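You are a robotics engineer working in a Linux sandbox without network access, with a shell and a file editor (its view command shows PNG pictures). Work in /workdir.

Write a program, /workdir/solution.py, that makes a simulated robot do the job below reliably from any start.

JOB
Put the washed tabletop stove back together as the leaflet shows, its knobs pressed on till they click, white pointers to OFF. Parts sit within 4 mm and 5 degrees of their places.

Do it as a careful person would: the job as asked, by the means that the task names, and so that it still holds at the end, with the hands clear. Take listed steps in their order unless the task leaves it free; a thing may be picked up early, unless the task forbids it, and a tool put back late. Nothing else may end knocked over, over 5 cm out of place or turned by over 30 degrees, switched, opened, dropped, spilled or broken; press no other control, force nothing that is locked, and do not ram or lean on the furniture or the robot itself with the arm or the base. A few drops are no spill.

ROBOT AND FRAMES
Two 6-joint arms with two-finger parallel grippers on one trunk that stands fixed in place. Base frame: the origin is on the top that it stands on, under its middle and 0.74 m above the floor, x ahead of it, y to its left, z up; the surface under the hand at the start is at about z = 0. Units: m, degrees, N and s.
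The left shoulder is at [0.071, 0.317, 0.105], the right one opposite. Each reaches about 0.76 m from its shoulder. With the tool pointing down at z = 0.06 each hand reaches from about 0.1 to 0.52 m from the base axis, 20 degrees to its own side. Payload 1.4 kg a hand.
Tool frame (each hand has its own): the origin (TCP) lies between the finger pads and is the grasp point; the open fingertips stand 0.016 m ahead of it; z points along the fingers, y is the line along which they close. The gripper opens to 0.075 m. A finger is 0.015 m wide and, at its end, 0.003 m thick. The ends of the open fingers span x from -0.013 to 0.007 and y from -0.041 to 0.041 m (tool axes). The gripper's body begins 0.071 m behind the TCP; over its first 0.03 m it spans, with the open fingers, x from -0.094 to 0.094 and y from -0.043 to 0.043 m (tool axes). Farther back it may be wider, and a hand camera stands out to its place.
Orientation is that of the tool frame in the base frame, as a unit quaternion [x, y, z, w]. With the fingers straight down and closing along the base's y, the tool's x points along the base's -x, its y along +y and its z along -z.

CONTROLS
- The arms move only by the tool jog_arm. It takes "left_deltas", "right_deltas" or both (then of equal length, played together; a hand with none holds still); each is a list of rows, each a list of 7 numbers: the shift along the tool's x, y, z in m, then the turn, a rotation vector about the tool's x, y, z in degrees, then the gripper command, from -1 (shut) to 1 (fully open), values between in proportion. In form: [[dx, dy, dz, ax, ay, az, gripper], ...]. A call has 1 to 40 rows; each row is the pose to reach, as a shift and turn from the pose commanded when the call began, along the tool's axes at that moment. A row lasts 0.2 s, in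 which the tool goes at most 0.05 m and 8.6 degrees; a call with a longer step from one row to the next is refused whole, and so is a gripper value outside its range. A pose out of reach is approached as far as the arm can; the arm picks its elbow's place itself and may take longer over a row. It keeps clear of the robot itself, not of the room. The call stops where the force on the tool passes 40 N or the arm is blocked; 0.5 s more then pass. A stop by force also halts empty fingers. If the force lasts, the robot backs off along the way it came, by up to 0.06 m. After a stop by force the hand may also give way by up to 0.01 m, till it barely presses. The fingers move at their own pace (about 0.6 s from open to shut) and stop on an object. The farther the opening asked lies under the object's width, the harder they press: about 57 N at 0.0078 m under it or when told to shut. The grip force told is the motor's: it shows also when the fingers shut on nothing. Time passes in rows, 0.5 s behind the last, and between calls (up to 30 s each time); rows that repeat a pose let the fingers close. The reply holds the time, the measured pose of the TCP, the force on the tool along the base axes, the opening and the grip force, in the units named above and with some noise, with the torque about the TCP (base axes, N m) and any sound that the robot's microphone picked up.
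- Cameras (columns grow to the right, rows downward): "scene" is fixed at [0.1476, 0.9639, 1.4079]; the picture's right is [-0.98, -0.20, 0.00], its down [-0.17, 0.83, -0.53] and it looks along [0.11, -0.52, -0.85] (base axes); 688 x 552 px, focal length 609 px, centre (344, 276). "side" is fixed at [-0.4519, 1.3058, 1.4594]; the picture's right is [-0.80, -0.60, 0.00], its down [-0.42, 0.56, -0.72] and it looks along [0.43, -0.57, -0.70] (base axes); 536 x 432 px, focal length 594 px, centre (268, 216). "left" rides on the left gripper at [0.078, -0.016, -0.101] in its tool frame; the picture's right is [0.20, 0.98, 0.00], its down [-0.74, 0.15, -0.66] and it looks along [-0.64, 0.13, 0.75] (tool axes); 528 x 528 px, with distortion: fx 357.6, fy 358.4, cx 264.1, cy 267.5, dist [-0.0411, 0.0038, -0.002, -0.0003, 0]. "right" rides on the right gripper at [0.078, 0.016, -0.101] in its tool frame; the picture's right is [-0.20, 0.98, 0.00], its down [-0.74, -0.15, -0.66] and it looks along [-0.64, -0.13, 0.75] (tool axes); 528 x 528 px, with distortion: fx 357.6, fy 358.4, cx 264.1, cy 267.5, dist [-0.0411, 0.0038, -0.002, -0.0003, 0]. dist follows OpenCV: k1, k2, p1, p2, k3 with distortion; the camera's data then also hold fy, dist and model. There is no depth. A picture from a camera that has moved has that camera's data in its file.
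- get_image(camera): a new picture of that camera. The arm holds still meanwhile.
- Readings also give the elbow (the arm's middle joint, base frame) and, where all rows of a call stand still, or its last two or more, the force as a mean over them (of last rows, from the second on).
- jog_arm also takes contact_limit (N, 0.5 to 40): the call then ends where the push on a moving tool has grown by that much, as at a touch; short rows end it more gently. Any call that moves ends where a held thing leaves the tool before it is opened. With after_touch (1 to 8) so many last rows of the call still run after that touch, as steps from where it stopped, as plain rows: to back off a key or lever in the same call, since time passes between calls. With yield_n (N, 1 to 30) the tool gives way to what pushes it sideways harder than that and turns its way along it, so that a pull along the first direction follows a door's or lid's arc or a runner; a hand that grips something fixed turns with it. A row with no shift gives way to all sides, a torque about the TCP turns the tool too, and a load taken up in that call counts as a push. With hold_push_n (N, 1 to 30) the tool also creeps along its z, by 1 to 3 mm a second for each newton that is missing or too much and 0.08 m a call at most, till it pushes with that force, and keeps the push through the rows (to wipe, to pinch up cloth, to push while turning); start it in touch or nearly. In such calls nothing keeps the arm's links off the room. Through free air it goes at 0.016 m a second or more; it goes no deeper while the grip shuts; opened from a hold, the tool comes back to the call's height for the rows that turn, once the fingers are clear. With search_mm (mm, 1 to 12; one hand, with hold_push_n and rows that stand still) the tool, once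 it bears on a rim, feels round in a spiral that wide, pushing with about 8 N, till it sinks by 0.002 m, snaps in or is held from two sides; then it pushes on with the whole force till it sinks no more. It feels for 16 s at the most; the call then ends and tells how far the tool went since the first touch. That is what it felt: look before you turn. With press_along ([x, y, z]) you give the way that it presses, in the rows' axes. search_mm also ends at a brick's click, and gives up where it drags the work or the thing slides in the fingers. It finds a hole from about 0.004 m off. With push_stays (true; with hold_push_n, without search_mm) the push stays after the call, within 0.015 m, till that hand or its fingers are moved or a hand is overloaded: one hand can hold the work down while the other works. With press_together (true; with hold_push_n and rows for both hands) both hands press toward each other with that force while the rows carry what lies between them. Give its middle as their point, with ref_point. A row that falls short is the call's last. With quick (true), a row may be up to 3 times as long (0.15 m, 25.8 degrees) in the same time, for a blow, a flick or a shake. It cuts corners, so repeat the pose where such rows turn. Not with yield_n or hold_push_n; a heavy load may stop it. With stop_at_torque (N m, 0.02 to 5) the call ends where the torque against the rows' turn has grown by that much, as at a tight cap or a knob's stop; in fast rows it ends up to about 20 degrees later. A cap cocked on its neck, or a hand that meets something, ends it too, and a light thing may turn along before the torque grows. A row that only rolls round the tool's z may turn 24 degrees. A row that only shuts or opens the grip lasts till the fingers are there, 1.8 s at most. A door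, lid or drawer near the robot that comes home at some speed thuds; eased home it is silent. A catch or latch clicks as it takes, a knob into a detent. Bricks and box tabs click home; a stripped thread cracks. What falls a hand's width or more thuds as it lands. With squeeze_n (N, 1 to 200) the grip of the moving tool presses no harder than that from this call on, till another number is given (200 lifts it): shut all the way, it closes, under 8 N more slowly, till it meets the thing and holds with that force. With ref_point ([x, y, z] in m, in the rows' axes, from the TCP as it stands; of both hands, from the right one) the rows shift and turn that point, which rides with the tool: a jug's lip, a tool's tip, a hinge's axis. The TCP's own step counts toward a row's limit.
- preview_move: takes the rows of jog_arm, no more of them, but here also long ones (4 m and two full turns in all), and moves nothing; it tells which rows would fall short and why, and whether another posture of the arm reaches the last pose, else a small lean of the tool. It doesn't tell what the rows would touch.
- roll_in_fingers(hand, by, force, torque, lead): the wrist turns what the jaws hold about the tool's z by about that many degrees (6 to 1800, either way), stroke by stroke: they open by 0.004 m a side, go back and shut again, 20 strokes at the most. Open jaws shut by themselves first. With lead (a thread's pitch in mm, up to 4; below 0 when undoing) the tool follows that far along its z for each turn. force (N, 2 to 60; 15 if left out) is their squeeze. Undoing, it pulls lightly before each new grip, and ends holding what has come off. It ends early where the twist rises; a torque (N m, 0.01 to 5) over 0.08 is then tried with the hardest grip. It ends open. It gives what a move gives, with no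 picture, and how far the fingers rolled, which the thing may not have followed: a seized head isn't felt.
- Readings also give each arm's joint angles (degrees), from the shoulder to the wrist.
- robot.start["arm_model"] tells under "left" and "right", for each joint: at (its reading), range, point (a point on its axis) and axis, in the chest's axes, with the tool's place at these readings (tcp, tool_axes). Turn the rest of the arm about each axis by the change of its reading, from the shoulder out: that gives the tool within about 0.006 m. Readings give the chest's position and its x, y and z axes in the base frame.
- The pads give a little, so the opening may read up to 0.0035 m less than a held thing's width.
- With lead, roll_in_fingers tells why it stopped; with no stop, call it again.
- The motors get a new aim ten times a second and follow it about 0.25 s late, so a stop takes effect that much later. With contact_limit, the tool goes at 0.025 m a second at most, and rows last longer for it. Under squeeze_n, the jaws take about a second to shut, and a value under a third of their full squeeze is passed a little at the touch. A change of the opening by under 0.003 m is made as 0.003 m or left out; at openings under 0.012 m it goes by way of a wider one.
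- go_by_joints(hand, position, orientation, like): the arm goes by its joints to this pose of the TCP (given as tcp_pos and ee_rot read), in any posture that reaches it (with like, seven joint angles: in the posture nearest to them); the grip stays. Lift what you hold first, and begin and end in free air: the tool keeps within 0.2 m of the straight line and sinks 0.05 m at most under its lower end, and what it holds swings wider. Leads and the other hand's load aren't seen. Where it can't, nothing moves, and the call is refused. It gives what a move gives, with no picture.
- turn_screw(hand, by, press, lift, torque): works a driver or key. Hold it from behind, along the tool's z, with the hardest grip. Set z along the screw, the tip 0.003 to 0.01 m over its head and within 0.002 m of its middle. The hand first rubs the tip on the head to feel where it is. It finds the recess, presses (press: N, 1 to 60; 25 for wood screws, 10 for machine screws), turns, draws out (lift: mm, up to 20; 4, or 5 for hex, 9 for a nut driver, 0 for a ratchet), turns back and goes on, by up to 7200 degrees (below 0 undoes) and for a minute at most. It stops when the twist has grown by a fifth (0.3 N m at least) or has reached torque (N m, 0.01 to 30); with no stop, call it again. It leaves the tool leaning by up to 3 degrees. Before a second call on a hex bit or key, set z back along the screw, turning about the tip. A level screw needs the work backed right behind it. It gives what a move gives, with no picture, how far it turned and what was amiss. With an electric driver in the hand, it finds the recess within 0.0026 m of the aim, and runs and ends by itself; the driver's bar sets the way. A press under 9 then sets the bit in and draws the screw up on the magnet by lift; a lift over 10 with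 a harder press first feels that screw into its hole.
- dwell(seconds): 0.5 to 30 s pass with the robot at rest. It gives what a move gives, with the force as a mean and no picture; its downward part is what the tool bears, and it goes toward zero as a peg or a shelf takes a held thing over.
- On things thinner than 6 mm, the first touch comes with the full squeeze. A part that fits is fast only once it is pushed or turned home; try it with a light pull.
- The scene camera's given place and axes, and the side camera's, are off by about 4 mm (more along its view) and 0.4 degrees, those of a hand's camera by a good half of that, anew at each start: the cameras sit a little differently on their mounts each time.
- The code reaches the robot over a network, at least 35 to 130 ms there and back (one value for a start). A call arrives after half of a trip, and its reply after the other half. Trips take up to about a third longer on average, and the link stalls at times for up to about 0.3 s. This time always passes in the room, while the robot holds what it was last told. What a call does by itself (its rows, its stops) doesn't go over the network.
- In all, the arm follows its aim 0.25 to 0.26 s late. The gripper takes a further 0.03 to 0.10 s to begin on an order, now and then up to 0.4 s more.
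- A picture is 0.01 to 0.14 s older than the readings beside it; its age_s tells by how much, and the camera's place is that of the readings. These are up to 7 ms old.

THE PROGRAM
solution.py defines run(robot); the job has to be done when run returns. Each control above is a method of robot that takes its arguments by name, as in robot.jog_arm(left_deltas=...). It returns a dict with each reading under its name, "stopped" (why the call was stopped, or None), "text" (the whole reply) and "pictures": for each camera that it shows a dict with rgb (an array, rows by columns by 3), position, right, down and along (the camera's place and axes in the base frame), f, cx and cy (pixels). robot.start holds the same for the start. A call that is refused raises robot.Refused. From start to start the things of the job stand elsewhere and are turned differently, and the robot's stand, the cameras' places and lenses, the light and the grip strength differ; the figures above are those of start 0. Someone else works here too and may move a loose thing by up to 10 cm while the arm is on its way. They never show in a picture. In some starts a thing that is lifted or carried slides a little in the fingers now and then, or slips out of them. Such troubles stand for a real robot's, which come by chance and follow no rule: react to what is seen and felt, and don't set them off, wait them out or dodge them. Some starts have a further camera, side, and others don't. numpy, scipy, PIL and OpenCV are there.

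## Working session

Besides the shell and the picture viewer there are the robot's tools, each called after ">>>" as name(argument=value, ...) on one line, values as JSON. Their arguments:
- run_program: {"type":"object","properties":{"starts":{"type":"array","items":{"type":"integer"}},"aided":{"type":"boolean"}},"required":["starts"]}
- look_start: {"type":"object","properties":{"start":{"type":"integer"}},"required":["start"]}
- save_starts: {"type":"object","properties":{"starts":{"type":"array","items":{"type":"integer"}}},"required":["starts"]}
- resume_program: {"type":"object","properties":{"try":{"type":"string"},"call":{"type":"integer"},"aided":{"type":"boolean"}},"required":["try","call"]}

Start 0 reads:
clock: 0.0
left_tcp_pos: [0.2273, 0.6152, 0.1081]
left_ee_rot: [-0.003, 1.0, 0.007, 0.0]
left_ft_force: [0.1, -0.6, 0.0]
left_wrist_torque: [0.03, -0.02, -0.03]
left_gripper_width: 0.075
left_grip_force: 0.0
left_joint angles: [-56.0, 23.3, 0.0, 80.3, 75.7, 90.5, -55.7]
left_elbow: [0.1301, 0.403, 0.3481]
right_tcp_pos: [0.3987, -0.2959, 0.1186]
right_ee_rot: [0.002, 1.0, 0.004, -0.012]
right_ft_force: [-1.0, 0.4, -0.3]
right_wrist_torque: [-0.02, -0.01, -0.01]
right_gripper_width: 0.075
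right_grip_force: 0.0
right_joint angles: [0.4, 26.3, 0.0, 73.8, 81.3, 89.5, 0.6]
right_elbow: [0.197, -0.2992, 0.3419]
chest position: [-0.0001, -0.0002, 0.1051]
chest axes: [[1.0, 0.0, 0.0], [0.0, 1.0, 0.0], [0.0, 0.0, 1.0]]
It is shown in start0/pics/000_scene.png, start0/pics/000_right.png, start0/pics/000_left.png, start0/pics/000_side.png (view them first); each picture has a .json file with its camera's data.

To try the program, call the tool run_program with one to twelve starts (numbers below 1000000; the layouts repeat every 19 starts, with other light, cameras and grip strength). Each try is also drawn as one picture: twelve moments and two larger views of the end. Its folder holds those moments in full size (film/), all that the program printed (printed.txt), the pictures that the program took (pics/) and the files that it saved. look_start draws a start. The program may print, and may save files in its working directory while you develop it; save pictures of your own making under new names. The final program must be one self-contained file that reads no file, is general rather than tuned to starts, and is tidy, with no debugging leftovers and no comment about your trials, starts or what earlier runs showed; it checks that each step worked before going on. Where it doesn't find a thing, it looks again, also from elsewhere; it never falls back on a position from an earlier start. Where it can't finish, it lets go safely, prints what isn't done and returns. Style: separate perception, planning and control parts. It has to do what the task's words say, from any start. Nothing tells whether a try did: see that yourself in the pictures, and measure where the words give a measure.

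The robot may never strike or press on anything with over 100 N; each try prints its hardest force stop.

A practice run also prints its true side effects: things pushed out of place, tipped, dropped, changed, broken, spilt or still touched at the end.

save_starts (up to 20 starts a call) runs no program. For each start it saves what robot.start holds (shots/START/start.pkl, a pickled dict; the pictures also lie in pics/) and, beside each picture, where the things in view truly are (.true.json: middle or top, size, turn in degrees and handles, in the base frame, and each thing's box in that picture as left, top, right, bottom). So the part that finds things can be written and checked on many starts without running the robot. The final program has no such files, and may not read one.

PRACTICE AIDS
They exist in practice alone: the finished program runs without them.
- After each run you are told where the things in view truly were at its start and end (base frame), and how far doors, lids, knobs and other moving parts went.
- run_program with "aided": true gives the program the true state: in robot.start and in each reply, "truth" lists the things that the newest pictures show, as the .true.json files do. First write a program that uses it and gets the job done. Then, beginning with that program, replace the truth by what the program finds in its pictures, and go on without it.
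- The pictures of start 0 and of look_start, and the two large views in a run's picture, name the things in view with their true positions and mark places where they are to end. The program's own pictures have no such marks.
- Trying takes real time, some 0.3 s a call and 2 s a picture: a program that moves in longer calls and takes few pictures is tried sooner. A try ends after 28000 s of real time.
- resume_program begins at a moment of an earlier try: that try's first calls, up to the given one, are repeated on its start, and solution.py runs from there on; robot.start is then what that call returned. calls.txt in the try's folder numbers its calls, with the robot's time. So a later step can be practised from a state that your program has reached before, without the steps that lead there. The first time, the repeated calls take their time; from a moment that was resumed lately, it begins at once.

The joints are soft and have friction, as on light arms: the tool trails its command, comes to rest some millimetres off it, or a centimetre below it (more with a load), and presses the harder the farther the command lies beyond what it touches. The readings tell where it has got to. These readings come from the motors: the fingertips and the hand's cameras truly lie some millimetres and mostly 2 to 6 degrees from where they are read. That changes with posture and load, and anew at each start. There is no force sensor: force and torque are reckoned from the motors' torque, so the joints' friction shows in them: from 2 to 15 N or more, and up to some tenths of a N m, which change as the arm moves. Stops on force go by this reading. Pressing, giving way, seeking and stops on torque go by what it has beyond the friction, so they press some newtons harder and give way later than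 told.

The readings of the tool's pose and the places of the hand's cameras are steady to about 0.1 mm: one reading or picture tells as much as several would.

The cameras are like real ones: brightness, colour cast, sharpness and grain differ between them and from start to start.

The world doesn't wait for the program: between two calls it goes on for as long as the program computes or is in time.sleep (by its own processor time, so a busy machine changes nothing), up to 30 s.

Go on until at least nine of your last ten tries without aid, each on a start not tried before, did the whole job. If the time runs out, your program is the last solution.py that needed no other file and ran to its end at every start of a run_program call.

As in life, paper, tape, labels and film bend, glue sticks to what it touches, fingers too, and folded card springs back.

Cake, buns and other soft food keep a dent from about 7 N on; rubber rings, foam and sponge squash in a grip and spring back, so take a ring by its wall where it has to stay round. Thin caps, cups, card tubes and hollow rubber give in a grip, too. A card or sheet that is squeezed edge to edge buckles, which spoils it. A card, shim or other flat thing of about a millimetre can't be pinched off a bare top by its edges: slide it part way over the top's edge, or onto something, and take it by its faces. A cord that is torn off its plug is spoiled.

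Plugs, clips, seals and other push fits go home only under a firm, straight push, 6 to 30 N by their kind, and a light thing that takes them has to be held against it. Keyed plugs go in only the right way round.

```bash
cd /workdir; ls -laR . | head -50; nproc; free -g; python3 -c "import numpy, scipy, cv2, PIL; print(numpy.__version__, scipy.__version__, cv2.__version__)"; pip list 2>/dev/null; for f in start0/pics/*.json; do echo $f; cat $f; echo; done
```

```text
.:
total 16
drwxr-xr-x  4 agent agent 4096 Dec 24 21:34 .
drwxr-xr-x 22 root  root  4096 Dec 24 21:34 ..
drwxr-xr-x  2 agent agent 4096 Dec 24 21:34 pics
drwxr-xr-x  3 agent agent 4096 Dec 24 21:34 start0

./pics:
total 8
drwxr-xr-x 2 agent agent 4096 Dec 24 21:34 .
drwxr-xr-x 4 agent agent 4096 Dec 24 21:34 ..

./start0:
total 12
drwxr-xr-x 3 agent agent 4096 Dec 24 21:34 .
drwxr-xr-x 4 agent agent 4096 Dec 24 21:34 ..
drwxr-xr-x 2 agent agent 4096 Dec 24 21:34 pics

./start0/pics:
total 1596
drwxr-xr-x 2 agent agent   4096 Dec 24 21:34 .
drwxr-xr-x 3 agent agent   4096 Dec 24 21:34 ..
-rw-r--r-- 1 agent agent    275 Jan  1  1970 000_left.json
-rw-r--r-- 1 agent agent 328663 Jan  1  1970 000_left.png
-rw-r--r-- 1 agent agent    277 Jan  1  1970 000_right.json
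-rw-r--r-- 1 agent agent 323148 Jan  1  1970 000_right.png
-rw-r--r-- 1 agent agent    199 Jan  1  1970 000_scene.json
-rw-r--r-- 1 agent agent 626406 Jan  1  1970 000_scene.png
-rw-r--r-- 1 agent agent    198 Jan  1  1970 000_side.json
-rw-r--r-- 1 agent agent 325431 Jan  1  1970 000_side.png
2
               total        used        free      shared  buff/cache   available
Mem:               3           0           3           0           0           3
Swap:              0           0           0
2.3.5 1.16.1 4.12.0
start0/pics/000_left.json
{"position": [0.1492, 0.5969, 0.2079], "right": [-0.2089, 0.9778, 0.0152], "down": [0.7386, 0.1475, 0.6579], "along": [0.641, 0.1486, -0.753], "f": 357.6, "cx": 264.1, "cy": 267.5, "fy": 358.4, "dist": [-0.0411, 0.0038, -0.002, -0.0003, 0], "model": "radial", "age_s": 0.105}
start0/pics/000_right.json
{"position": [0.3228, -0.279, 0.2216], "right": [0.206, 0.9785, 0.0034], "down": [0.7551, -0.1611, 0.6354], "along": [0.6223, -0.1284, -0.7722], "f": 357.6, "cx": 264.1, "cy": 267.5, "fy": 358.4, "dist": [-0.0411, 0.0038, -0.002, -0.0003, 0], "model": "radial", "age_s": 0.129}
start0/pics/000_scene.json
{"position": [0.1476, 0.9639, 1.4079], "right": [-0.9793, -0.2024, 0.0], "down": [-0.1714, 0.8291, -0.5322], "along": [0.1077, -0.5211, -0.8466], "f": 608.8, "cx": 344.0, "cy": 276.0, "age_s": 0.124}
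start0/pics/000_side.json
{"position": [-0.4519, 1.3058, 1.4594], "right": [-0.8028, -0.5962, 0.0], "down": [-0.4161, 0.5603, -0.7162], "along": [0.427, -0.575, -0.6979], "f": 593.5, "cx": 268.0, "cy": 216.0, "age_s": 0.104}
```

View /workdir/start0/pics/000_scene.png

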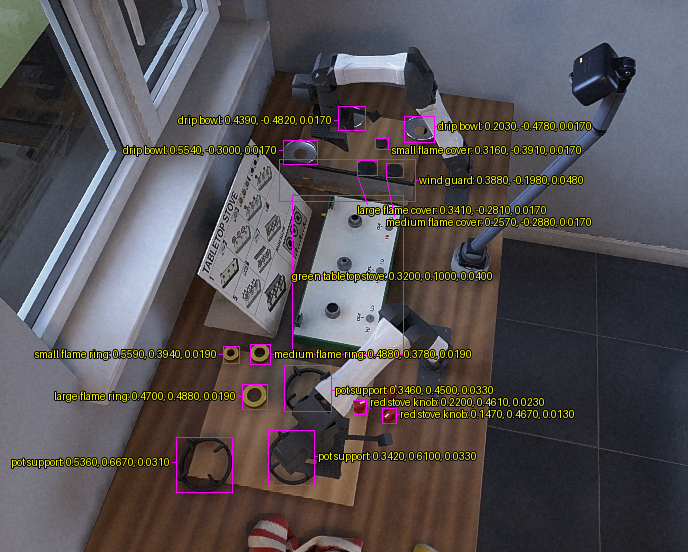

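View /workdir/start0/pics/000_right.png

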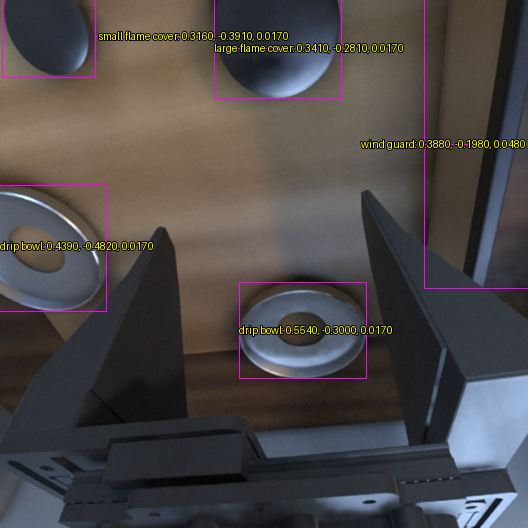

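View /workdir/start0/pics/000_left.png

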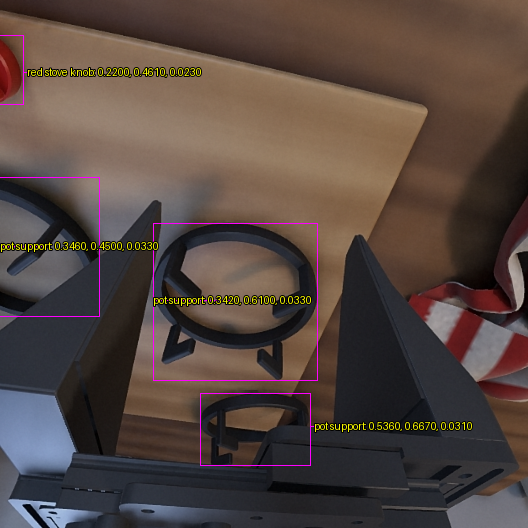

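View /workdir/start0/pics/000_side.png

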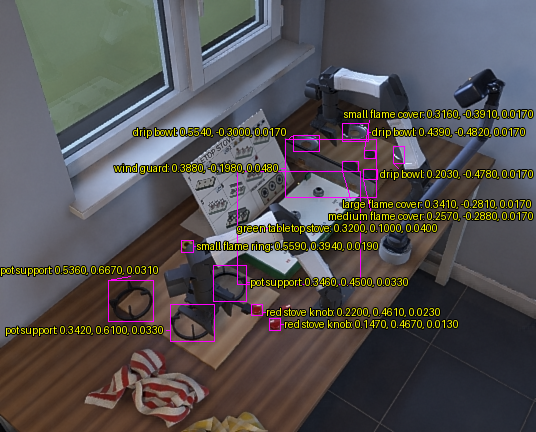

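>>> save_starts(starts=[0,1,2,3,4,5,6,7,8,9,10,11,12,13,14,15,16,17,18])

```text
shots/0: start.pkl, pics/000_scene.true.json, pics/000_right.true.json, pics/000_left.true.json, pics/000_side.true.json
shots/1: start.pkl, pics/000_scene.true.json, pics/000_right.true.json, pics/000_left.true.json, pics/000_side.true.json
shots/2: start.pkl, pics/000_scene.true.json, pics/000_right.true.json, pics/000_left.true.json, pics/000_side.true.json
shots/3: start.pkl, pics/000_scene.true.json, pics/000_right.true.json, pics/000_left.true.json, pics/000_side.true.json
shots/4: start.pkl, pics/000_scene.true.json, pics/000_right.true.json, pics/000_left.true.json, pics/000_side.true.json
shots/5: start.pkl, pics/000_scene.true.json, pics/000_right.true.json, pics/000_left.true.json, pics/000_side.true.json
shots/6: start.pkl, pics/000_scene.true.json, pics/000_right.true.json, pics/000_left.true.json, pics/000_side.true.json
shots/7: start.pkl, pics/000_scene.true.json, pics/000_right.true.json, pics/000_left.true.json, pics/000_side.true.json
shots/8: start.pkl, pics/000_scene.true.json, pics/000_right.true.json, pics/000_left.true.json, pics/000_side.true.json
shots/9: start.pkl, pics/000_scene.true.json, pics/000_right.true.json, pics/000_left.true.json, pics/000_side.true.json
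shots/10: start.pkl, pics/000_scene.true.json, pics/000_right.true.json, pics/000_left.true.json, pics/000_side.true.json
shots/11: start.pkl, pics/000_scene.true.json, pics/000_right.true.json, pics/000_left.true.json, pics/000_side.true.json
shots/12: start.pkl, pics/000_scene.true.json, pics/000_right.true.json, pics/000_left.true.json, pics/000_side.true.json
shots/13: start.pkl, pics/000_scene.true.json, pics/000_right.true.json, pics/000_left.true.json, pics/000_side.true.json
shots/14: start.pkl, pics/000_scene.true.json, pics/000_right.true.json, pics/000_left.true.json, pics/000_side.true.json
shots/15: start.pkl, pics/000_scene.true.json, pics/000_right.true.json, pics/000_left.true.json, pics/000_side.true.json
shots/16: start.pkl, pics/000_scene.true.json, pics/000_right.true.json, pics/000_left.true.json, pics/000_side.true.json
shots/17: start.pkl, pics/000_scene.true.json, pics/000_right.true.json, pics/000_left.true.json, pics/000_side.true.json
shots/18: start.pkl, pics/000_scene.true.json, pics/000_right.true.json, pics/000_left.true.json, pics/000_side.true.json
```

>>> look_start(start=1)

```text
clock: 0.0
left_tcp_pos: [0.3961, 0.2952, 0.1134]
left_ee_rot: [0.001, 1.0, -0.003, -0.01]
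left_ft_force: [1.3, 0.1, -0.4]
left_wrist_torque: [0.0, 0.02, -0.02]
left_gripper_width: 0.075
left_grip_force: 0.1
left_joint angles: [0.6, 25.2, 0.0, 76.5, 79.4, 89.6, 0.5]
left_elbow: [0.1931, 0.299, 0.3439]
right_tcp_pos: [0.3973, -0.2955, 0.1194]
right_ee_rot: [0.0, 1.0, 0.004, -0.016]
right_ft_force: [-0.7, -0.1, 0.4]
right_wrist_torque: [0.02, 0.0, 0.0]
right_gripper_width: 0.075
right_grip_force: 0.0
right_joint angles: [0.5, 26.3, 0.0, 73.7, 81.8, 89.5, 0.5]
right_elbow: [0.1969, -0.2989, 0.3421]
chest position: [-0.0001, -0.0, 0.1052]
chest axes: [[1.0, 0.0, 0.0], [0.0, 1.0, 0.0], [0.0, 0.0, 1.0]]
pictures: runs/002_start1/pics/000_scene.png, runs/002_start1/pics/000_right.png, runs/002_start1/pics/000_left.png, runs/002_start1/pics/000_side.png
```

```bash
cd /workdir; ls shots/0 shots/0/pics; python3 -c "
import json,pickle
print(json.dumps(json.load(open('shots/0/pics/000_scene.true.json'))))
s=pickle.load(open('shots/0/start.pkl','rb'))
for k,v in s.items():
    if k!='pictures': print(k,':',v)
for k,v in s['pictures'].items(): print(k,{a:(b if a!='rgb' else b.shape) for a,b in v.items()})
"
```

```text
shots/0:
pics
start.pkl

shots/0/pics:
000_left.json
000_left.png
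000_left.true.json
000_right.json
000_right.png
000_right.true.json
000_scene.json
000_scene.png
000_scene.true.json
000_side.json
000_side.png
000_side.true.json
{"time_s": 0.0, "things": [{"name": "green tabletop stove", "centre": [0.32, 0.1, 0.04], "size": [0.46, 0.224, 0.08], "yaw": -90.0, "tilt": 0, "foot_top_z": [0.0, 0.08], "box": [292, 195, 403, 354]}, {"name": "drip bowl", "centre": [0.554, -0.3, 0.017], "size": [0.104, 0.104, 0.014], "yaw": -91.0, "tilt": 0, "foot_top_z": [0.01, 0.024], "box": [283, 140, 317, 164]}, {"name": "large flame ring", "centre": [0.47, 0.488, 0.019], "size": [0.058, 0.055, 0.017], "yaw": -89.0, "tilt": 0, "foot_top_z": [0.01, 0.027], "box": [242, 384, 267, 409]}, {"name": "large flame cover", "centre": [0.341, -0.281, 0.017], "size": [0.06, 0.06, 0.014], "yaw": -92.0, "tilt": 0, "foot_top_z": [0.01, 0.025], "box": [357, 160, 377, 175]}, {"name": "pot support", "centre": [0.342, 0.61, 0.033], "size": [0.121, 0.121, 0.045], "yaw": -89.0, "tilt": 0, "foot_top_z": [0.01, 0.055], "box": [268, 430, 314, 485]}, {"name": "drip bowl", "centre": [0.439, -0.482, 0.017], "size": [0.104, 0.104, 0.014], "yaw": 80.0, "tilt": 0, "foot_top_z": [0.01, 0.024], "box": [338, 106, 365, 130]}, {"name": "small flame ring", "centre": [0.559, 0.394, 0.019], "size": [0.039, 0.037, 0.017], "yaw": 81.0, "tilt": 0, "foot_top_z": [0.01, 0.027], "box": [223, 346, 239, 363]}, {"name": "small flame cover", "centre": [0.316, -0.391, 0.017], "size": [0.041, 0.041, 0.014], "yaw": 162.0, "tilt": 0, "foot_top_z": [0.01, 0.025], "box": [375, 138, 388, 149]}, {"name": "pot support", "centre": [0.346, 0.45, 0.033], "size": [0.121, 0.121, 0.045], "yaw": -89.0, "tilt": 0, "foot_top_z": [0.01, 0.055], "box": [284, 365, 331, 411]}, {"name": "drip bowl", "centre": [0.203, -0.478, 0.017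], "size": [0.104, 0.104, 0.014], "yaw": 87.0, "tilt": 0, "foot_top_z": [0.01, 0.024], "box": [404, 116, 434, 142]}, {"name": "medium flame ring", "centre": [0.488, 0.378, 0.019], "size": [0.048, 0.046, 0.017], "yaw": 156.0, "tilt": 0, "foot_top_z": [0.01, 0.027], "box": [250, 344, 270, 364]}, {"name": "medium flame cover", "centre": [0.257, -0.288, 0.017], "size": [0.05, 0.05, 0.014], "yaw": 9.0, "tilt": 0, "foot_top_z": [0.01, 0.025], "box": [386, 163, 403, 177]}, {"name": "pot support", "centre": [0.536, 0.667, 0.031], "size": [0.121, 0.121, 0.045], "yaw": -87.0, "tilt": 8, "foot_top_z": [-0.004, 0.066], "box": [176, 437, 232, 492]}, {"name": "wind guard", "centre": [0.388, -0.198, 0.048], "size": [0.4, 0.008, 0.075], "yaw": -2.0, "tilt": 2, "foot_top_z": [0.01, 0.085], "box": [279, 159, 415, 201]}, {"name": "red stove knob", "centre": [0.22, 0.461, 0.023], "size": [0.032, 0.032, 0.026], "yaw": 124.0, "tilt": 0, "foot_top_z": [0.01, 0.036], "box": [353, 400, 366, 414]}, {"name": "red stove knob", "centre": [0.147, 0.467, 0.013], "size": [0.032, 0.032, 0.026], "yaw": -36.0, "tilt": 0, "foot_top_z": [0.0, 0.026], "box": [382, 408, 396, 423]}]}
stopped : None
text : clock: 0.0
left_tcp_pos: [0.2273, 0.6152, 0.1081]
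left_ee_rot: [-0.003, 1.0, 0.007, 0.0]
left_ft_force: [0.1, -0.6, 0.0]
left_wrist_torque: [0.03, -0.02, -0.03]
left_gripper_width: 0.075
left_grip_force: 0.0
left_joint angles: [-56.0, 23.3, 0.0, 80.3, 75.7, 90.5, -55.7]
left_elbow: [0.1301, 0.403, 0.3481]
right_tcp_pos: [0.3987, -0.2959, 0.1186]
right_ee_rot: [0.002, 1.0, 0.004, -0.012]
right_ft_force: [-1.0, 0.4, -0.3]
right_wrist_torque: [-0.02, -0.01, -0.01]
right_gripper_width: 0.075
right_grip_force: 0.0
right_joint angles: [0.4, 26.3, 0.0, 73.8, 81.3, 89.5, 0.6]
right_elbow: [0.197, -0.2992, 0.3419]
chest position: [-0.0001, -0.0002, 0.1051]
chest axes: [[1.0, 0.0, 0.0], [0.0, 1.0, 0.0], [0.0, 0.0, 1.0]]
clock : 0.0
left_tcp_pos : [0.2273, 0.6152, 0.1081]
left_ee_rot : [-0.003, 1.0, 0.007, 0.0]
left_ft_force : [0.1, -0.6, 0.0]
left_wrist_torque : [0.03, -0.02, -0.03]
left_gripper_width : 0.075
left_grip_force : 0.0
left_joint angles : [-56.0, 23.3, 0.0, 80.3, 75.7, 90.5, -55.7]
left_elbow : [0.1301, 0.403, 0.3481]
right_tcp_pos : [0.3987, -0.2959, 0.1186]
right_ee_rot : [0.002, 1.0, 0.004, -0.012]
right_ft_force : [-1.0, 0.4, -0.3]
right_wrist_torque : [-0.02, -0.01, -0.01]
right_gripper_width : 0.075
right_grip_force : 0.0
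right_joint angles : [0.4, 26.3, 0.0, 73.8, 81.3, 89.5, 0.6]
right_elbow : [0.197, -0.2992, 0.3419]
chest position : [-0.0001, -0.0002, 0.1051]
chest axes : [[1.0, 0.0, 0.0], [0.0, 1.0, 0.0], [0.0, 0.0, 1.0]]
arm_model : {'left': {'at': [-55.98, 23.3, 0.0, 80.3, 75.71, 90.46, -55.68], 'range': [[-148.0, 173.0], [-88.0, 118.0], [0.0, 0.0], [2.0, 175.0], [-88.0, 88.0], [2.0, 178.0], [-118.0, 118.0]], 'point': [[0.06, 0.3, -0.0409], [0.0712, 0.3166, 0.0], [0.0712, 0.3166, 0.0], [0.1296, 0.4031, 0.2425], [0.2707, 0.6122, 0.2432], [0.2933, 0.6457, 0.1697], [0.2712, 0.6135, 0.1339]], 'axis': [[0.0, 0.0, -1.0], [-0.8289, 0.5594, 0.0], [0.0, 0.0, 0.0], [-0.8289, 0.5594, 0.0], [-0.8289, 0.5594, 0.0], [0.5594, 0.8288, 0.0119], [0.0, -0.0144, 0.9999]], 'slides': [False, False, False, False, False, False, False], 'tcp': [0.2272, 0.6151, 0.0029], 'tool_axes': [[-1.0, -0.0054, -0.0001], [-0.0054, 0.9999, 0.0144], [0.0, 0.0144, -0.9999]]}, 'right': {'at': [0.4, 26.29, 0.0, 73.8, 81.33, 89.53, 0.61], 'range': [[-148.0, 173.0], [-88.0, 118.0], [0.0, 0.0], [2.0, 175.0], [-88.0, 88.0], [2.0, 178.0], [-118.0, 118.0]], 'point': [[0.06, -0.3, -0.0409], [0.08, -0.2998, 0.0], [0.08, -0.2998, 0.0], [0.1969, -0.299, 0.2367], [0.4487, -0.2972, 0.2529], [0.4863, -0.297, 0.1779], [0.4459, -0.297, 0.1436]], 'axis': [[0.0, 0.0, 1.0], [-0.0071, 1.0, 0.0], [0.0, 0.0, 0.0], [-0.0071, 1.0, 0.0], [-0.0071, 1.0, 0.0], [-0.9997, -0.0071, 0.0248], [-0.0249, 0.008, -0.9997]], 'slides': [False, False, False, False, False, False, False], 'tcp': [0.3987, -0.2958, 0.0137], 'tool_axes': [[-0.9997, 0.0036, 0.0249], [0.0038, 1.0, 0.0079], [-0.0249, 0.008, -0.9997]]}}
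scene {'position': array([0.1476, 0.9639, 1.4079]), 'right': array([-0.9793, -0.2024,  0.    ]), 'down': array([-0.1714,  0.8291, -0.5322]), 'along': array([ 0.1077, -0.5211, -0.8466]), 'f': 608.8, 'cx': 344.0, 'cy': 276.0, 'age_s': 0.124, 'rgb': (552, 688, 3)}
right {'position': array([ 0.3228, -0.279 ,  0.2216]), 'right': array([0.206 , 0.9785, 0.0034]), 'down': array([ 0.7551, -0.1611,  0.6354]), 'along': array([ 0.6223, -0.1284, -0.7722]), 'f': 357.6, 'cx': 264.1, 'cy': 267.5, 'fy': 358.4, 'dist': array([-0.0411,  0.0038, -0.002 , -0.0003,  0.    ]), 'model': 'radial', 'age_s': 0.129, 'rgb': (528, 528, 3)}
left {'position': array([0.1492, 0.5969, 0.2079]), 'right': array([-0.2089,  0.9778,  0.0152]), 'down': array([0.7386, 0.1475, 0.6579]), 'along': array([ 0.641 ,  0.1486, -0.753 ]), 'f': 357.6, 'cx': 264.1, 'cy': 267.5, 'fy': 358.4, 'dist': array([-0.0411,  0.0038, -0.002 , -0.0003,  0.    ]), 'model': 'radial', 'age_s': 0.105, 'rgb': (528, 528, 3)}
side {'position': array([-0.4519,  1.3058,  1.4594]), 'right': array([-0.8028, -0.5962,  0.    ]), 'down': array([-0.4161,  0.5603, -0.7162]), 'along': array([ 0.427 , -0.575 , -0.6979]), 'f': 593.5, 'cx': 268.0, 'cy': 216.0, 'age_s': 0.104, 'rgb': (432, 536, 3)}
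```

View /workdir/runs/002_start1/pics/000_scene.png

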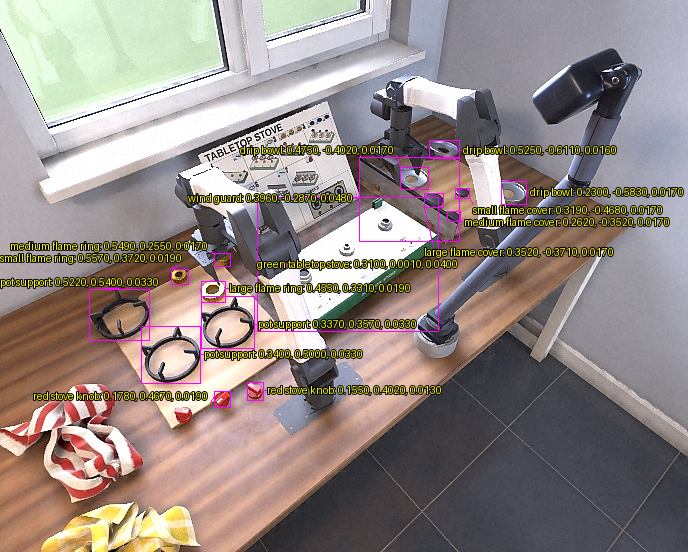

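```bash
cd /workdir; mkdir -p v; cat > mont.py <<'E'
import sys,cv2,numpy as np
def mont(files,out,cols=3,scale=1.0,labels=None):
    ims=[cv2.imread(f) if isinstance(f,str) else f for f in files]
    ims=[cv2.resize(i,None,fx=scale,fy=scale,interpolation=cv2.INTER_CUBIC if scale>1 else cv2.INTER_AREA) for i in ims]
    h=max(i.shape[0] for i in ims);w=max(i.shape[1] for i in ims)
    rows=(len(ims)+cols-1)//cols
    M=np.zeros((rows*h,cols*w,3),np.uint8)
    for k,i in enumerate(ims):
        r,c=divmod(k,cols); M[r*h:r*h+i.shape[0],c*w:c*w+i.shape[1]]=i
        l=labels[k] if labels else (files[k].split('/')[-1][:-4] if isinstance(files[k],str) else str(k))
        cv2.putText(M,l,(c*w+4,r*h+14),0,0.45,(0,255,255),1)
    cv2.imwrite(out,M)
if __name__=='__main__':
    mont(sys.argv[4:],sys.argv[1],int(sys.argv[2]),float(sys.argv[3]))
E
python3 -c "
from mont import *
for k in range(0,19,6):
    ids=list(range(k,min(k+6,19)))
    mont([f'shots/{i}/pics/000_scene.png' for i in ids],f'v/m{k}.png',3,1.0,[str(i) for i in ids])
"
python3 -c "
import json,glob
for i in range(19):
    T={}
    for f in glob.glob(f'shots/{i}/pics/*.true.json'):
        for t in json.load(open(f))['things']:
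            T[(t['name'],tuple(t['centre']))]=t
    c=json.load(open(f'shots/{i}/pics/000_scene.json'))
    print('==',i,c['position'],c['f'],len(T))
    print('; '.join(f\"{k[0].replace('flame ','').replace('tabletop ','').replace('red stove ','')} {k[1][0]:.3f},{k[1][1]:.3f},{k[1][2]:.3f} y{t['yaw']:.0f}\"+(f\" t{t['tilt']}\" if t['tilt'] else '') for k,t in sorted(T.items())))
"
```

```text
== 0 [0.1476, 0.9639, 1.4079] 608.8 16
drip bowl 0.203,-0.478,0.017 y87; drip bowl 0.439,-0.482,0.017 y80; drip bowl 0.554,-0.300,0.017 y-91; green stove 0.320,0.100,0.040 y-90; large cover 0.341,-0.281,0.017 y-92; large ring 0.470,0.488,0.019 y-89; medium cover 0.257,-0.288,0.017 y9; medium ring 0.488,0.378,0.019 y156; pot support 0.342,0.610,0.033 y-89; pot support 0.346,0.450,0.033 y-89; pot support 0.536,0.667,0.031 y-87 t8; knob 0.147,0.467,0.013 y-36; knob 0.220,0.461,0.023 y124; small cover 0.316,-0.391,0.017 y162; small ring 0.559,0.394,0.019 y81; wind guard 0.388,-0.198,0.048 y-2 t2
== 1 [-0.3705, 0.6005, 0.9458] 484.8 16
drip bowl 0.230,-0.583,0.017 y-100; drip bowl 0.475,-0.402,0.017 y78; drip bowl 0.525,-0.611,0.016 y-103 t11; green stove 0.310,0.001,0.040 y-87; large cover 0.352,-0.371,0.017 y-90; large ring 0.455,0.331,0.019 y151; medium cover 0.262,-0.352,0.017 y-90; medium ring 0.549,0.255,0.017 y38 t23; pot support 0.337,0.357,0.033 y84; pot support 0.340,0.500,0.033 y-90; pot support 0.522,0.540,0.033 y-65; knob 0.155,0.402,0.013 y-71; knob 0.178,0.467,0.019 y9 t27; small cover 0.319,-0.468,0.017 y0; small ring 0.557,0.372,0.019 y108; wind guard 0.396,-0.287,0.048 y0 t2
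== 2 [0.5937, 0.6184, 1.0481] 436.7 16
drip bowl 0.277,-0.598,0.017 y21; drip bowl 0.486,-0.548,0.017 y65; drip bowl 0.538,-0.412,0.017 y-178; green stove 0.323,0.001,0.040 y-85; large cover 0.355,-0.426,0.017 y-27; large ring 0.451,0.317,0.019 y100; medium cover 0.255,-0.345,0.017 y-90; medium ring 0.555,0.277,0.019 y47; pot support 0.340,0.340,0.033 y-90; pot support 0.375,0.512,0.033 y-153; pot support 0.581,0.480,0.031 y102 t9; knob 0.145,0.322,0.013 y-162; knob 0.205,0.518,0.023 y-160; small cover 0.266,-0.411,0.017 y-180; small ring 0.535,0.370,0.019 y-111; wind guard 0.390,-0.281,0.048 y0 t2
== 3 [-0.3304, -0.8632, 1.4069] 670.6 16
drip bowl 0.214,-0.763,0.017 y-64; drip bowl 0.481,-0.815,0.015 y-169 t10; drip bowl 0.569,-0.682,0.017 y169; green stove 0.330,-0.195,0.040 y-86; large cover 0.358,-0.773,0.017 y152; large ring 0.558,0.059,0.016 y12 t16; medium cover 0.256,-0.545,0.017 y-91; medium ring 0.465,0.098,0.019 y-90; pot support 0.340,0.140,0.033 y-90; pot support 0.369,0.323,0.033 y-178; pot support 0.515,0.279,0.033 y86; knob 0.142,0.166,0.013 y-14; knob 0.221,0.250,0.023 y-19; small cover 0.362,-0.651,0.017 y-83; small ring 0.450,0.157,0.019 y-179; wind guard 0.393,-0.484,0.048 y-1 t2
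== 4 [-0.2684, -0.5892, 0.9562] 557.7 16
drip bowl 0.240,-0.476,0.017 y123; drip bowl 0.487,-0.345,0.017 y-76; drip bowl 0.511,-0.514,0.017 y2; green stove 0.317,0.058,0.040 y-88; large cover 0.354,-0.300,0.017 y-90; large ring 0.464,0.442,0.019 y-111; medium cover 0.264,-0.280,0.017 y-90; medium ring 0.503,0.313,0.019 y-34; pot support 0.340,0.390,0.033 y-90; pot support 0.340,0.550,0.033 y-90; pot support 0.529,0.569,0.033 y-101; knob 0.143,0.486,0.013 y-137; knob 0.244,0.517,0.023 y22; small cover 0.294,-0.350,0.017 y-90; small ring 0.557,0.414,0.019 y34; wind guard 0.399,-0.216,0.048 y0 t2
== 5 [0.3199, 1.3589, 1.4135] 758.3 16
drip bowl 0.224,-0.709,0.017 y-139; drip bowl 0.490,-0.685,0.017 y48; drip bowl 0.537,-0.537,0.017 y9; green stove 0.329,-0.100,0.040 y-86; large cover 0.387,-0.501,0.017 y-129; large ring 0.544,0.266,0.019 y109; medium cover 0.260,-0.478,0.017 y-93; medium ring 0.465,0.198,0.019 y-90; pot support 0.321,0.242,0.033 y175; pot support 0.338,0.456,0.033 y95; pot support 0.519,0.468,0.032 y172 t9; knob 0.165,0.229,0.013 y-89; knob 0.260,0.354,0.023 y43; small cover 0.357,-0.694,0.017 y94; small ring 0.547,0.148,0.015 y-137 t20; wind guard 0.398,-0.420,0.048 y-3 t2
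== 6 [-0.1549, 0.6206, 1.1226] 537.1 16
drip bowl 0.143,-0.436,0.017 y168 t11; drip bowl 0.478,-0.416,0.017 y56; drip bowl 0.529,-0.262,0.016 y-90 t11; green stove 0.271,0.092,0.040 y-88; large cover 0.270,-0.492,0.017 y-15; large ring 0.418,0.483,0.019 y-89; medium cover 0.258,-0.247,0.017 y-20; medium ring 0.419,0.406,0.019 y-89; pot support 0.244,0.642,0.033 y159; pot support 0.293,0.447,0.033 y-89; pot support 0.418,0.643,0.033 y-5; knob 0.081,0.473,0.013 y104; knob 0.125,0.416,0.013 y11; small cover 0.269,-0.334,0.017 y51; small ring 0.532,0.500,0.015 y129 t24; wind guard 0.331,-0.188,0.048 y1 t2
== 7 [0.0907, 0.9182, 0.8794] 513.0 16
drip bowl 0.238,-0.505,0.015 y-129 t10; drip bowl 0.516,-0.451,0.017 y-107; drip bowl 0.553,-0.271,0.017 y-96; green stove 0.320,0.100,0.040 y-90; large cover 0.336,-0.239,0.017 y-179; large ring 0.473,0.477,0.019 y-90; medium cover 0.354,-0.340,0.017 y-68; medium ring 0.473,0.400,0.019 y-90; pot support 0.368,0.418,0.033 y-87; pot support 0.373,0.639,0.033 y-5; pot support 0.543,0.608,0.033 y-69; knob 0.147,0.494,0.013 y97; knob 0.226,0.488,0.023 y-94; small cover 0.280,-0.312,0.017 y-91; small ring 0.545,0.400,0.019 y82; wind guard 0.388,-0.180,0.048 y-1 t2
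== 8 [-0.1866, 0.7618, 1.0136] 499.3 16
drip bowl 0.222,-0.459,0.017 y20; drip bowl 0.465,-0.370,0.017 y-90; drip bowl 0.496,-0.518,0.017 y-174 t12; green stove 0.316,0.103,0.040 y-88; large cover 0.354,-0.255,0.017 y9; medium cover 0.259,-0.264,0.017 y-89; medium ring 0.575,0.475,0.017 y-110 t23; pot support 0.333,0.670,0.033 y91; pot support 0.340,0.440,0.033 y-90; pot support 0.540,0.644,0.032 y-60 t9; knob 0.137,0.515,0.013 y-124; knob 0.161,0.405,0.013 y-14; knob 0.181,0.578,0.019 y-36 t34; small cover 0.265,-0.333,0.017 y-135; small ring 0.554,0.366,0.019 y-6; wind guard 0.393,-0.199,0.048 y1 t2
== 9 [-0.3924, 0.7882, 0.7609] 498.0 16
drip bowl 0.218,-0.476,0.017 y-149; drip bowl 0.407,-0.542,0.016 y-143 t11; drip bowl 0.486,-0.310,0.017 y140; green stove 0.270,0.050,0.040 y-90; large cover 0.336,-0.291,0.017 y-116; large ring 0.491,0.318,0.019 y29; medium cover 0.212,-0.285,0.017 y-89; medium ring 0.397,0.436,0.019 y-55; pot support 0.237,0.584,0.033 y135; pot support 0.274,0.357,0.033 y87; pot support 0.485,0.601,0.031 y-16 t9; knob 0.113,0.519,0.013 y-83; knob 0.115,0.444,0.013 y-65; small cover 0.243,-0.355,0.017 y-89; small ring 0.531,0.415,0.015 y89 t21; wind guard 0.346,-0.219,0.048 y1 t2
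== 10 [-0.6324, 1.1825, 1.3978] 758.3 16
drip bowl 0.351,-0.473,0.017 y-139; drip bowl 0.523,-0.266,0.017 y-1; drip bowl 0.533,-0.445,0.017 y58; green stove 0.313,0.097,0.040 y-89; large cover 0.352,-0.278,0.017 y-90; large ring 0.499,0.516,0.019 y17; medium cover 0.262,-0.258,0.017 y-90; medium ring 0.464,0.389,0.019 y-116; pot support 0.340,0.440,0.033 y-90; pot support 0.340,0.600,0.033 y-90; pot support 0.512,0.664,0.033 y177; knob 0.136,0.454,0.013 y-68; knob 0.167,0.510,0.013 y64; small cover 0.292,-0.328,0.017 y-90; small ring 0.580,0.499,0.015 y-130 t23; wind guard 0.396,-0.194,0.048 y0 t2
== 11 [-0.1137, -0.5739, 1.0239] 491.6 16
drip bowl 0.292,-0.506,0.016 y-106 t11; drip bowl 0.523,-0.484,0.017 y-114; drip bowl 0.551,-0.293,0.017 y137; green stove 0.323,0.098,0.040 y-88; large cover 0.382,-0.296,0.017 y-86; large ring 0.465,0.475,0.019 y-90; medium cover 0.257,-0.330,0.017 y72; medium ring 0.465,0.398,0.019 y-90; pot support 0.340,0.440,0.033 y-90; pot support 0.340,0.600,0.033 y-90; pot support 0.490,0.600,0.033 y-90; knob 0.204,0.512,0.023 y58; knob 0.208,0.632,0.023 y-35; small cover 0.358,-0.381,0.017 y-2; small ring 0.553,0.419,0.019 y-87; wind guard 0.380,-0.179,0.048 y2 t2
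== 12 [-0.3178, 0.6072, 0.9831] 474.6 16
drip bowl 0.190,-0.527,0.017 y-118; drip bowl 0.406,-0.552,0.017 y15 t12; drip bowl 0.520,-0.344,0.017 y-2; green stove 0.259,0.042,0.040 y-92; large cover 0.296,-0.284,0.017 y0; large ring 0.409,0.395,0.019 y-2; medium cover 0.205,-0.295,0.017 y-90; medium ring 0.464,0.317,0.019 y-165; pot support 0.291,0.384,0.033 y-92; pot support 0.319,0.538,0.033 y-73; pot support 0.496,0.572,0.033 y-151 t1; knob 0.163,0.417,0.023 y168; knob 0.165,0.498,0.023 y-108; small cover 0.235,-0.365,0.017 y-90; small ring 0.531,0.404,0.015 y109 t22; wind guard 0.340,-0.231,0.048 y0 t2
== 13 [-0.0495, 0.6881, 1.1147] 558.2 16
drip bowl 0.311,-0.428,0.017 y-131; drip bowl 0.499,-0.230,0.017 y-164; drip bowl 0.523,-0.430,0.017 y-80; green stove 0.336,0.139,0.040 y-91; large cover 0.338,-0.224,0.017 y-91; large ring 0.467,0.536,0.019 y-91; medium cover 0.317,-0.302,0.017 y-147; medium ring 0.523,0.411,0.016 y73 t19; pot support 0.346,0.694,0.033 y-97; pot support 0.358,0.516,0.033 y98; pot support 0.493,0.661,0.033 y-91; knob 0.144,0.474,0.013 y-110; knob 0.160,0.583,0.013 y89; small cover 0.194,-0.369,0.017 y-86; small ring 0.581,0.563,0.016 y-115 t24; wind guard 0.384,-0.140,0.048 y-1 t2
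== 14 [0.4959, 0.8257, 1.3827] 561.5 16
drip bowl 0.196,-0.557,0.017 y174; drip bowl 0.361,-0.601,0.017 y70; drip bowl 0.414,-0.386,0.017 y-89; green stove 0.263,-0.001,0.040 y-89; large cover 0.299,-0.373,0.017 y-89; large ring 0.415,0.375,0.019 y-90; medium cover 0.208,-0.354,0.017 y-89; medium ring 0.388,0.450,0.019 y96; pot support 0.290,0.340,0.033 y-90; pot support 0.290,0.500,0.033 y-90; pot support 0.510,0.528,0.032 y-156 t3; knob 0.086,0.477,0.013 y-167; knob 0.129,0.351,0.019 y-165 t29; small cover 0.240,-0.424,0.017 y-89; small ring 0.508,0.262,0.019 y117; wind guard 0.343,-0.288,0.048 y1 t2
== 15 [-0.4339, 1.2194, 1.4927] 758.3 16
drip bowl 0.330,-0.550,0.017 y-123; drip bowl 0.503,-0.571,0.016 y72 t11; drip bowl 0.513,-0.355,0.017 y72; green stove 0.313,0.063,0.040 y-91; large cover 0.400,-0.352,0.017 y93; large ring 0.565,0.317,0.016 y-177 t17; medium cover 0.262,-0.304,0.017 y-92; medium ring 0.461,0.395,0.019 y72; pot support 0.340,0.390,0.033 y-90; pot support 0.340,0.550,0.033 y-90; pot support 0.534,0.610,0.031 y-68 t8; knob 0.154,0.473,0.013 y58; knob 0.231,0.605,0.023 y173; small cover 0.292,-0.424,0.017 y60; small ring 0.535,0.390,0.019 y-90; wind guard 0.399,-0.244,0.048 y-2 t2
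== 16 [-0.3082, 0.8833, 1.2999] 758.3 16
drip bowl 0.226,-0.537,0.017 y-32; drip bowl 0.501,-0.332,0.017 y-166; drip bowl 0.534,-0.540,0.017 y-4; green stove 0.335,0.045,0.040 y-91; large cover 0.349,-0.332,0.017 y-88; large ring 0.465,0.425,0.019 y-90; medium cover 0.259,-0.314,0.017 y-88; medium ring 0.519,0.312,0.019 y-127; pot support 0.334,0.583,0.033 y-64; pot support 0.340,0.390,0.033 y-90; pot support 0.523,0.590,0.033 y-126; knob 0.151,0.416,0.013 y178; knob 0.202,0.542,0.023 y-42; small cover 0.291,-0.383,0.017 y-88; small ring 0.548,0.431,0.019 y-54; wind guard 0.392,-0.246,0.048 y2 t2
== 17 [-0.171, 0.9378, 1.3602] 704.9 16
drip bowl 0.184,-0.499,0.017 y-33; drip bowl 0.427,-0.365,0.017 y45; drip bowl 0.497,-0.529,0.017 y107; green stove 0.263,0.051,0.040 y-87; large cover 0.333,-0.516,0.017 y48; large ring 0.499,0.459,0.019 y-50; medium cover 0.207,-0.312,0.017 y-89; medium ring 0.405,0.451,0.019 y-4; pot support 0.292,0.558,0.033 y-86; pot support 0.303,0.399,0.033 y-86; pot support 0.507,0.612,0.031 y-174 t8; knob 0.104,0.486,0.013 y-89; knob 0.159,0.602,0.023 y-6; small cover 0.239,-0.381,0.017 y-89; small ring 0.516,0.341,0.019 y100; wind guard 0.341,-0.245,0.048 y1 t2
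== 18 [-0.2457, 0.7028, 0.8686] 472.9 16
drip bowl 0.206,-0.600,0.017 y-31; drip bowl 0.485,-0.381,0.017 y-141; drip bowl 0.496,-0.568,0.017 y-161; green stove 0.327,0.000,0.040 y-88; large cover 0.268,-0.393,0.017 y55; large ring 0.465,0.375,0.019 y-90; medium cover 0.342,-0.487,0.017 y67; medium ring 0.465,0.298,0.019 y-90; pot support 0.340,0.500,0.033 y-90; pot support 0.349,0.352,0.033 y175; pot support 0.551,0.525,0.033 y152; knob 0.175,0.537,0.018 y-150 t23; knob 0.178,0.437,0.019 y105 t28; small cover 0.340,-0.594,0.017 y74; small ring 0.558,0.306,0.019 y-104; wind guard 0.340,-0.290,0.048 y4 t2
```

View /workdir/v/m0.png

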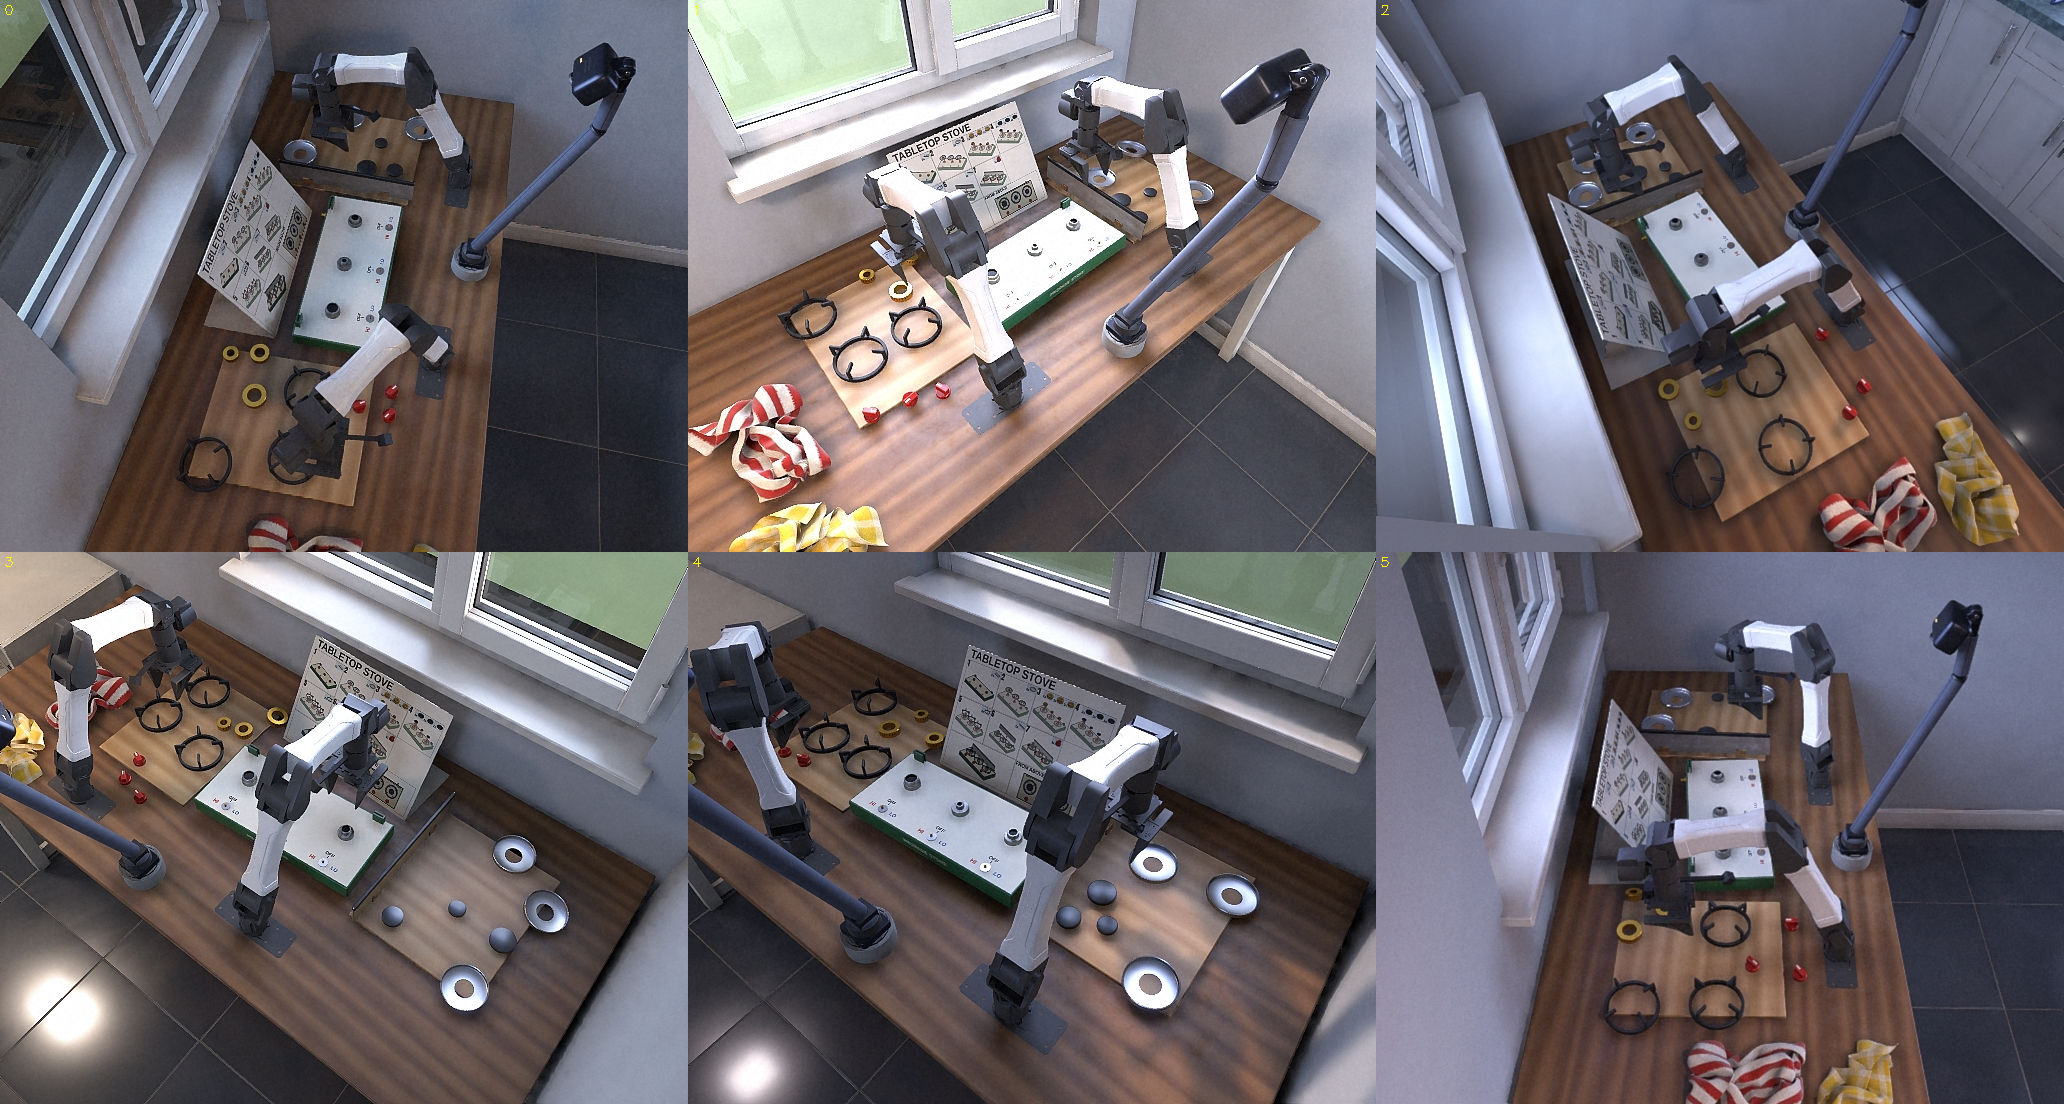

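```bash
cd /workdir; cat > solution.py <<'E'
import numpy as np, pickle
from scipy.spatial.transform import Rotation as Rot
def Rdown(yaw=0,pitch=0):
    R0=np.diag([-1.,1,-1])
    return Rot.from_euler('z',yaw,degrees=True).as_matrix()@Rot.from_euler('y',-pitch,degrees=True).as_matrix()@R0
def run(robot):
    print([a for a in dir(robot) if not a.startswith('_')])
    def go(h,p,R):
        try:
            r=robot.go_by_joints(hand=h,position=list(map(float,p)),orientation=list(map(float,Rot.from_matrix(R).as_quat())))
            print(r['text'])
        except robot.Refused as e: print('refused',e)
    def pic(c):
        r=robot.get_image(camera=c); print(r['text']); print(r.keys())
    print(robot.start.get('truth'))
    go('left',[0.25,0.45,0.25],Rdown())
    go('left',[0.40,0.17,0.25],Rdown(0,30)); pic('left')
    go('left',[0.42,0.05,0.28],Rdown(0,20)); pic('left')
    go('left',[0.42,0.2,0.28],Rdown(0,20)); pic('left')
    go('left',[0.40,0.12,0.2],Rdown(0,20)); pic('left')
    go('left',[0.30,0.2,0.2],Rdown(0,-20)); pic('left')
    go('left',[0.35,0.2,0.15],Rdown(0,0)); pic('left')
    go('left',[0.27,0.2,0.13],Rdown(0,0)); pic('left')
    go('left',[0.40,0.45,0.2],Rdown(0,-20)); pic('left')
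    go('left',[0.48,0.40,0.1],Rdown(0,0)); pic('left')
    go('left',[0.22,0.45,0.1],Rdown(0,-20)); pic('left')
    go('right',[0.40,-0.35,0.25],Rdown(0,-20)); pic('right')
    go('right',[0.40,-0.30,0.18],Rdown(70,0)); pic('right')
    pic('scene')
E
```

```text
(no output)
```

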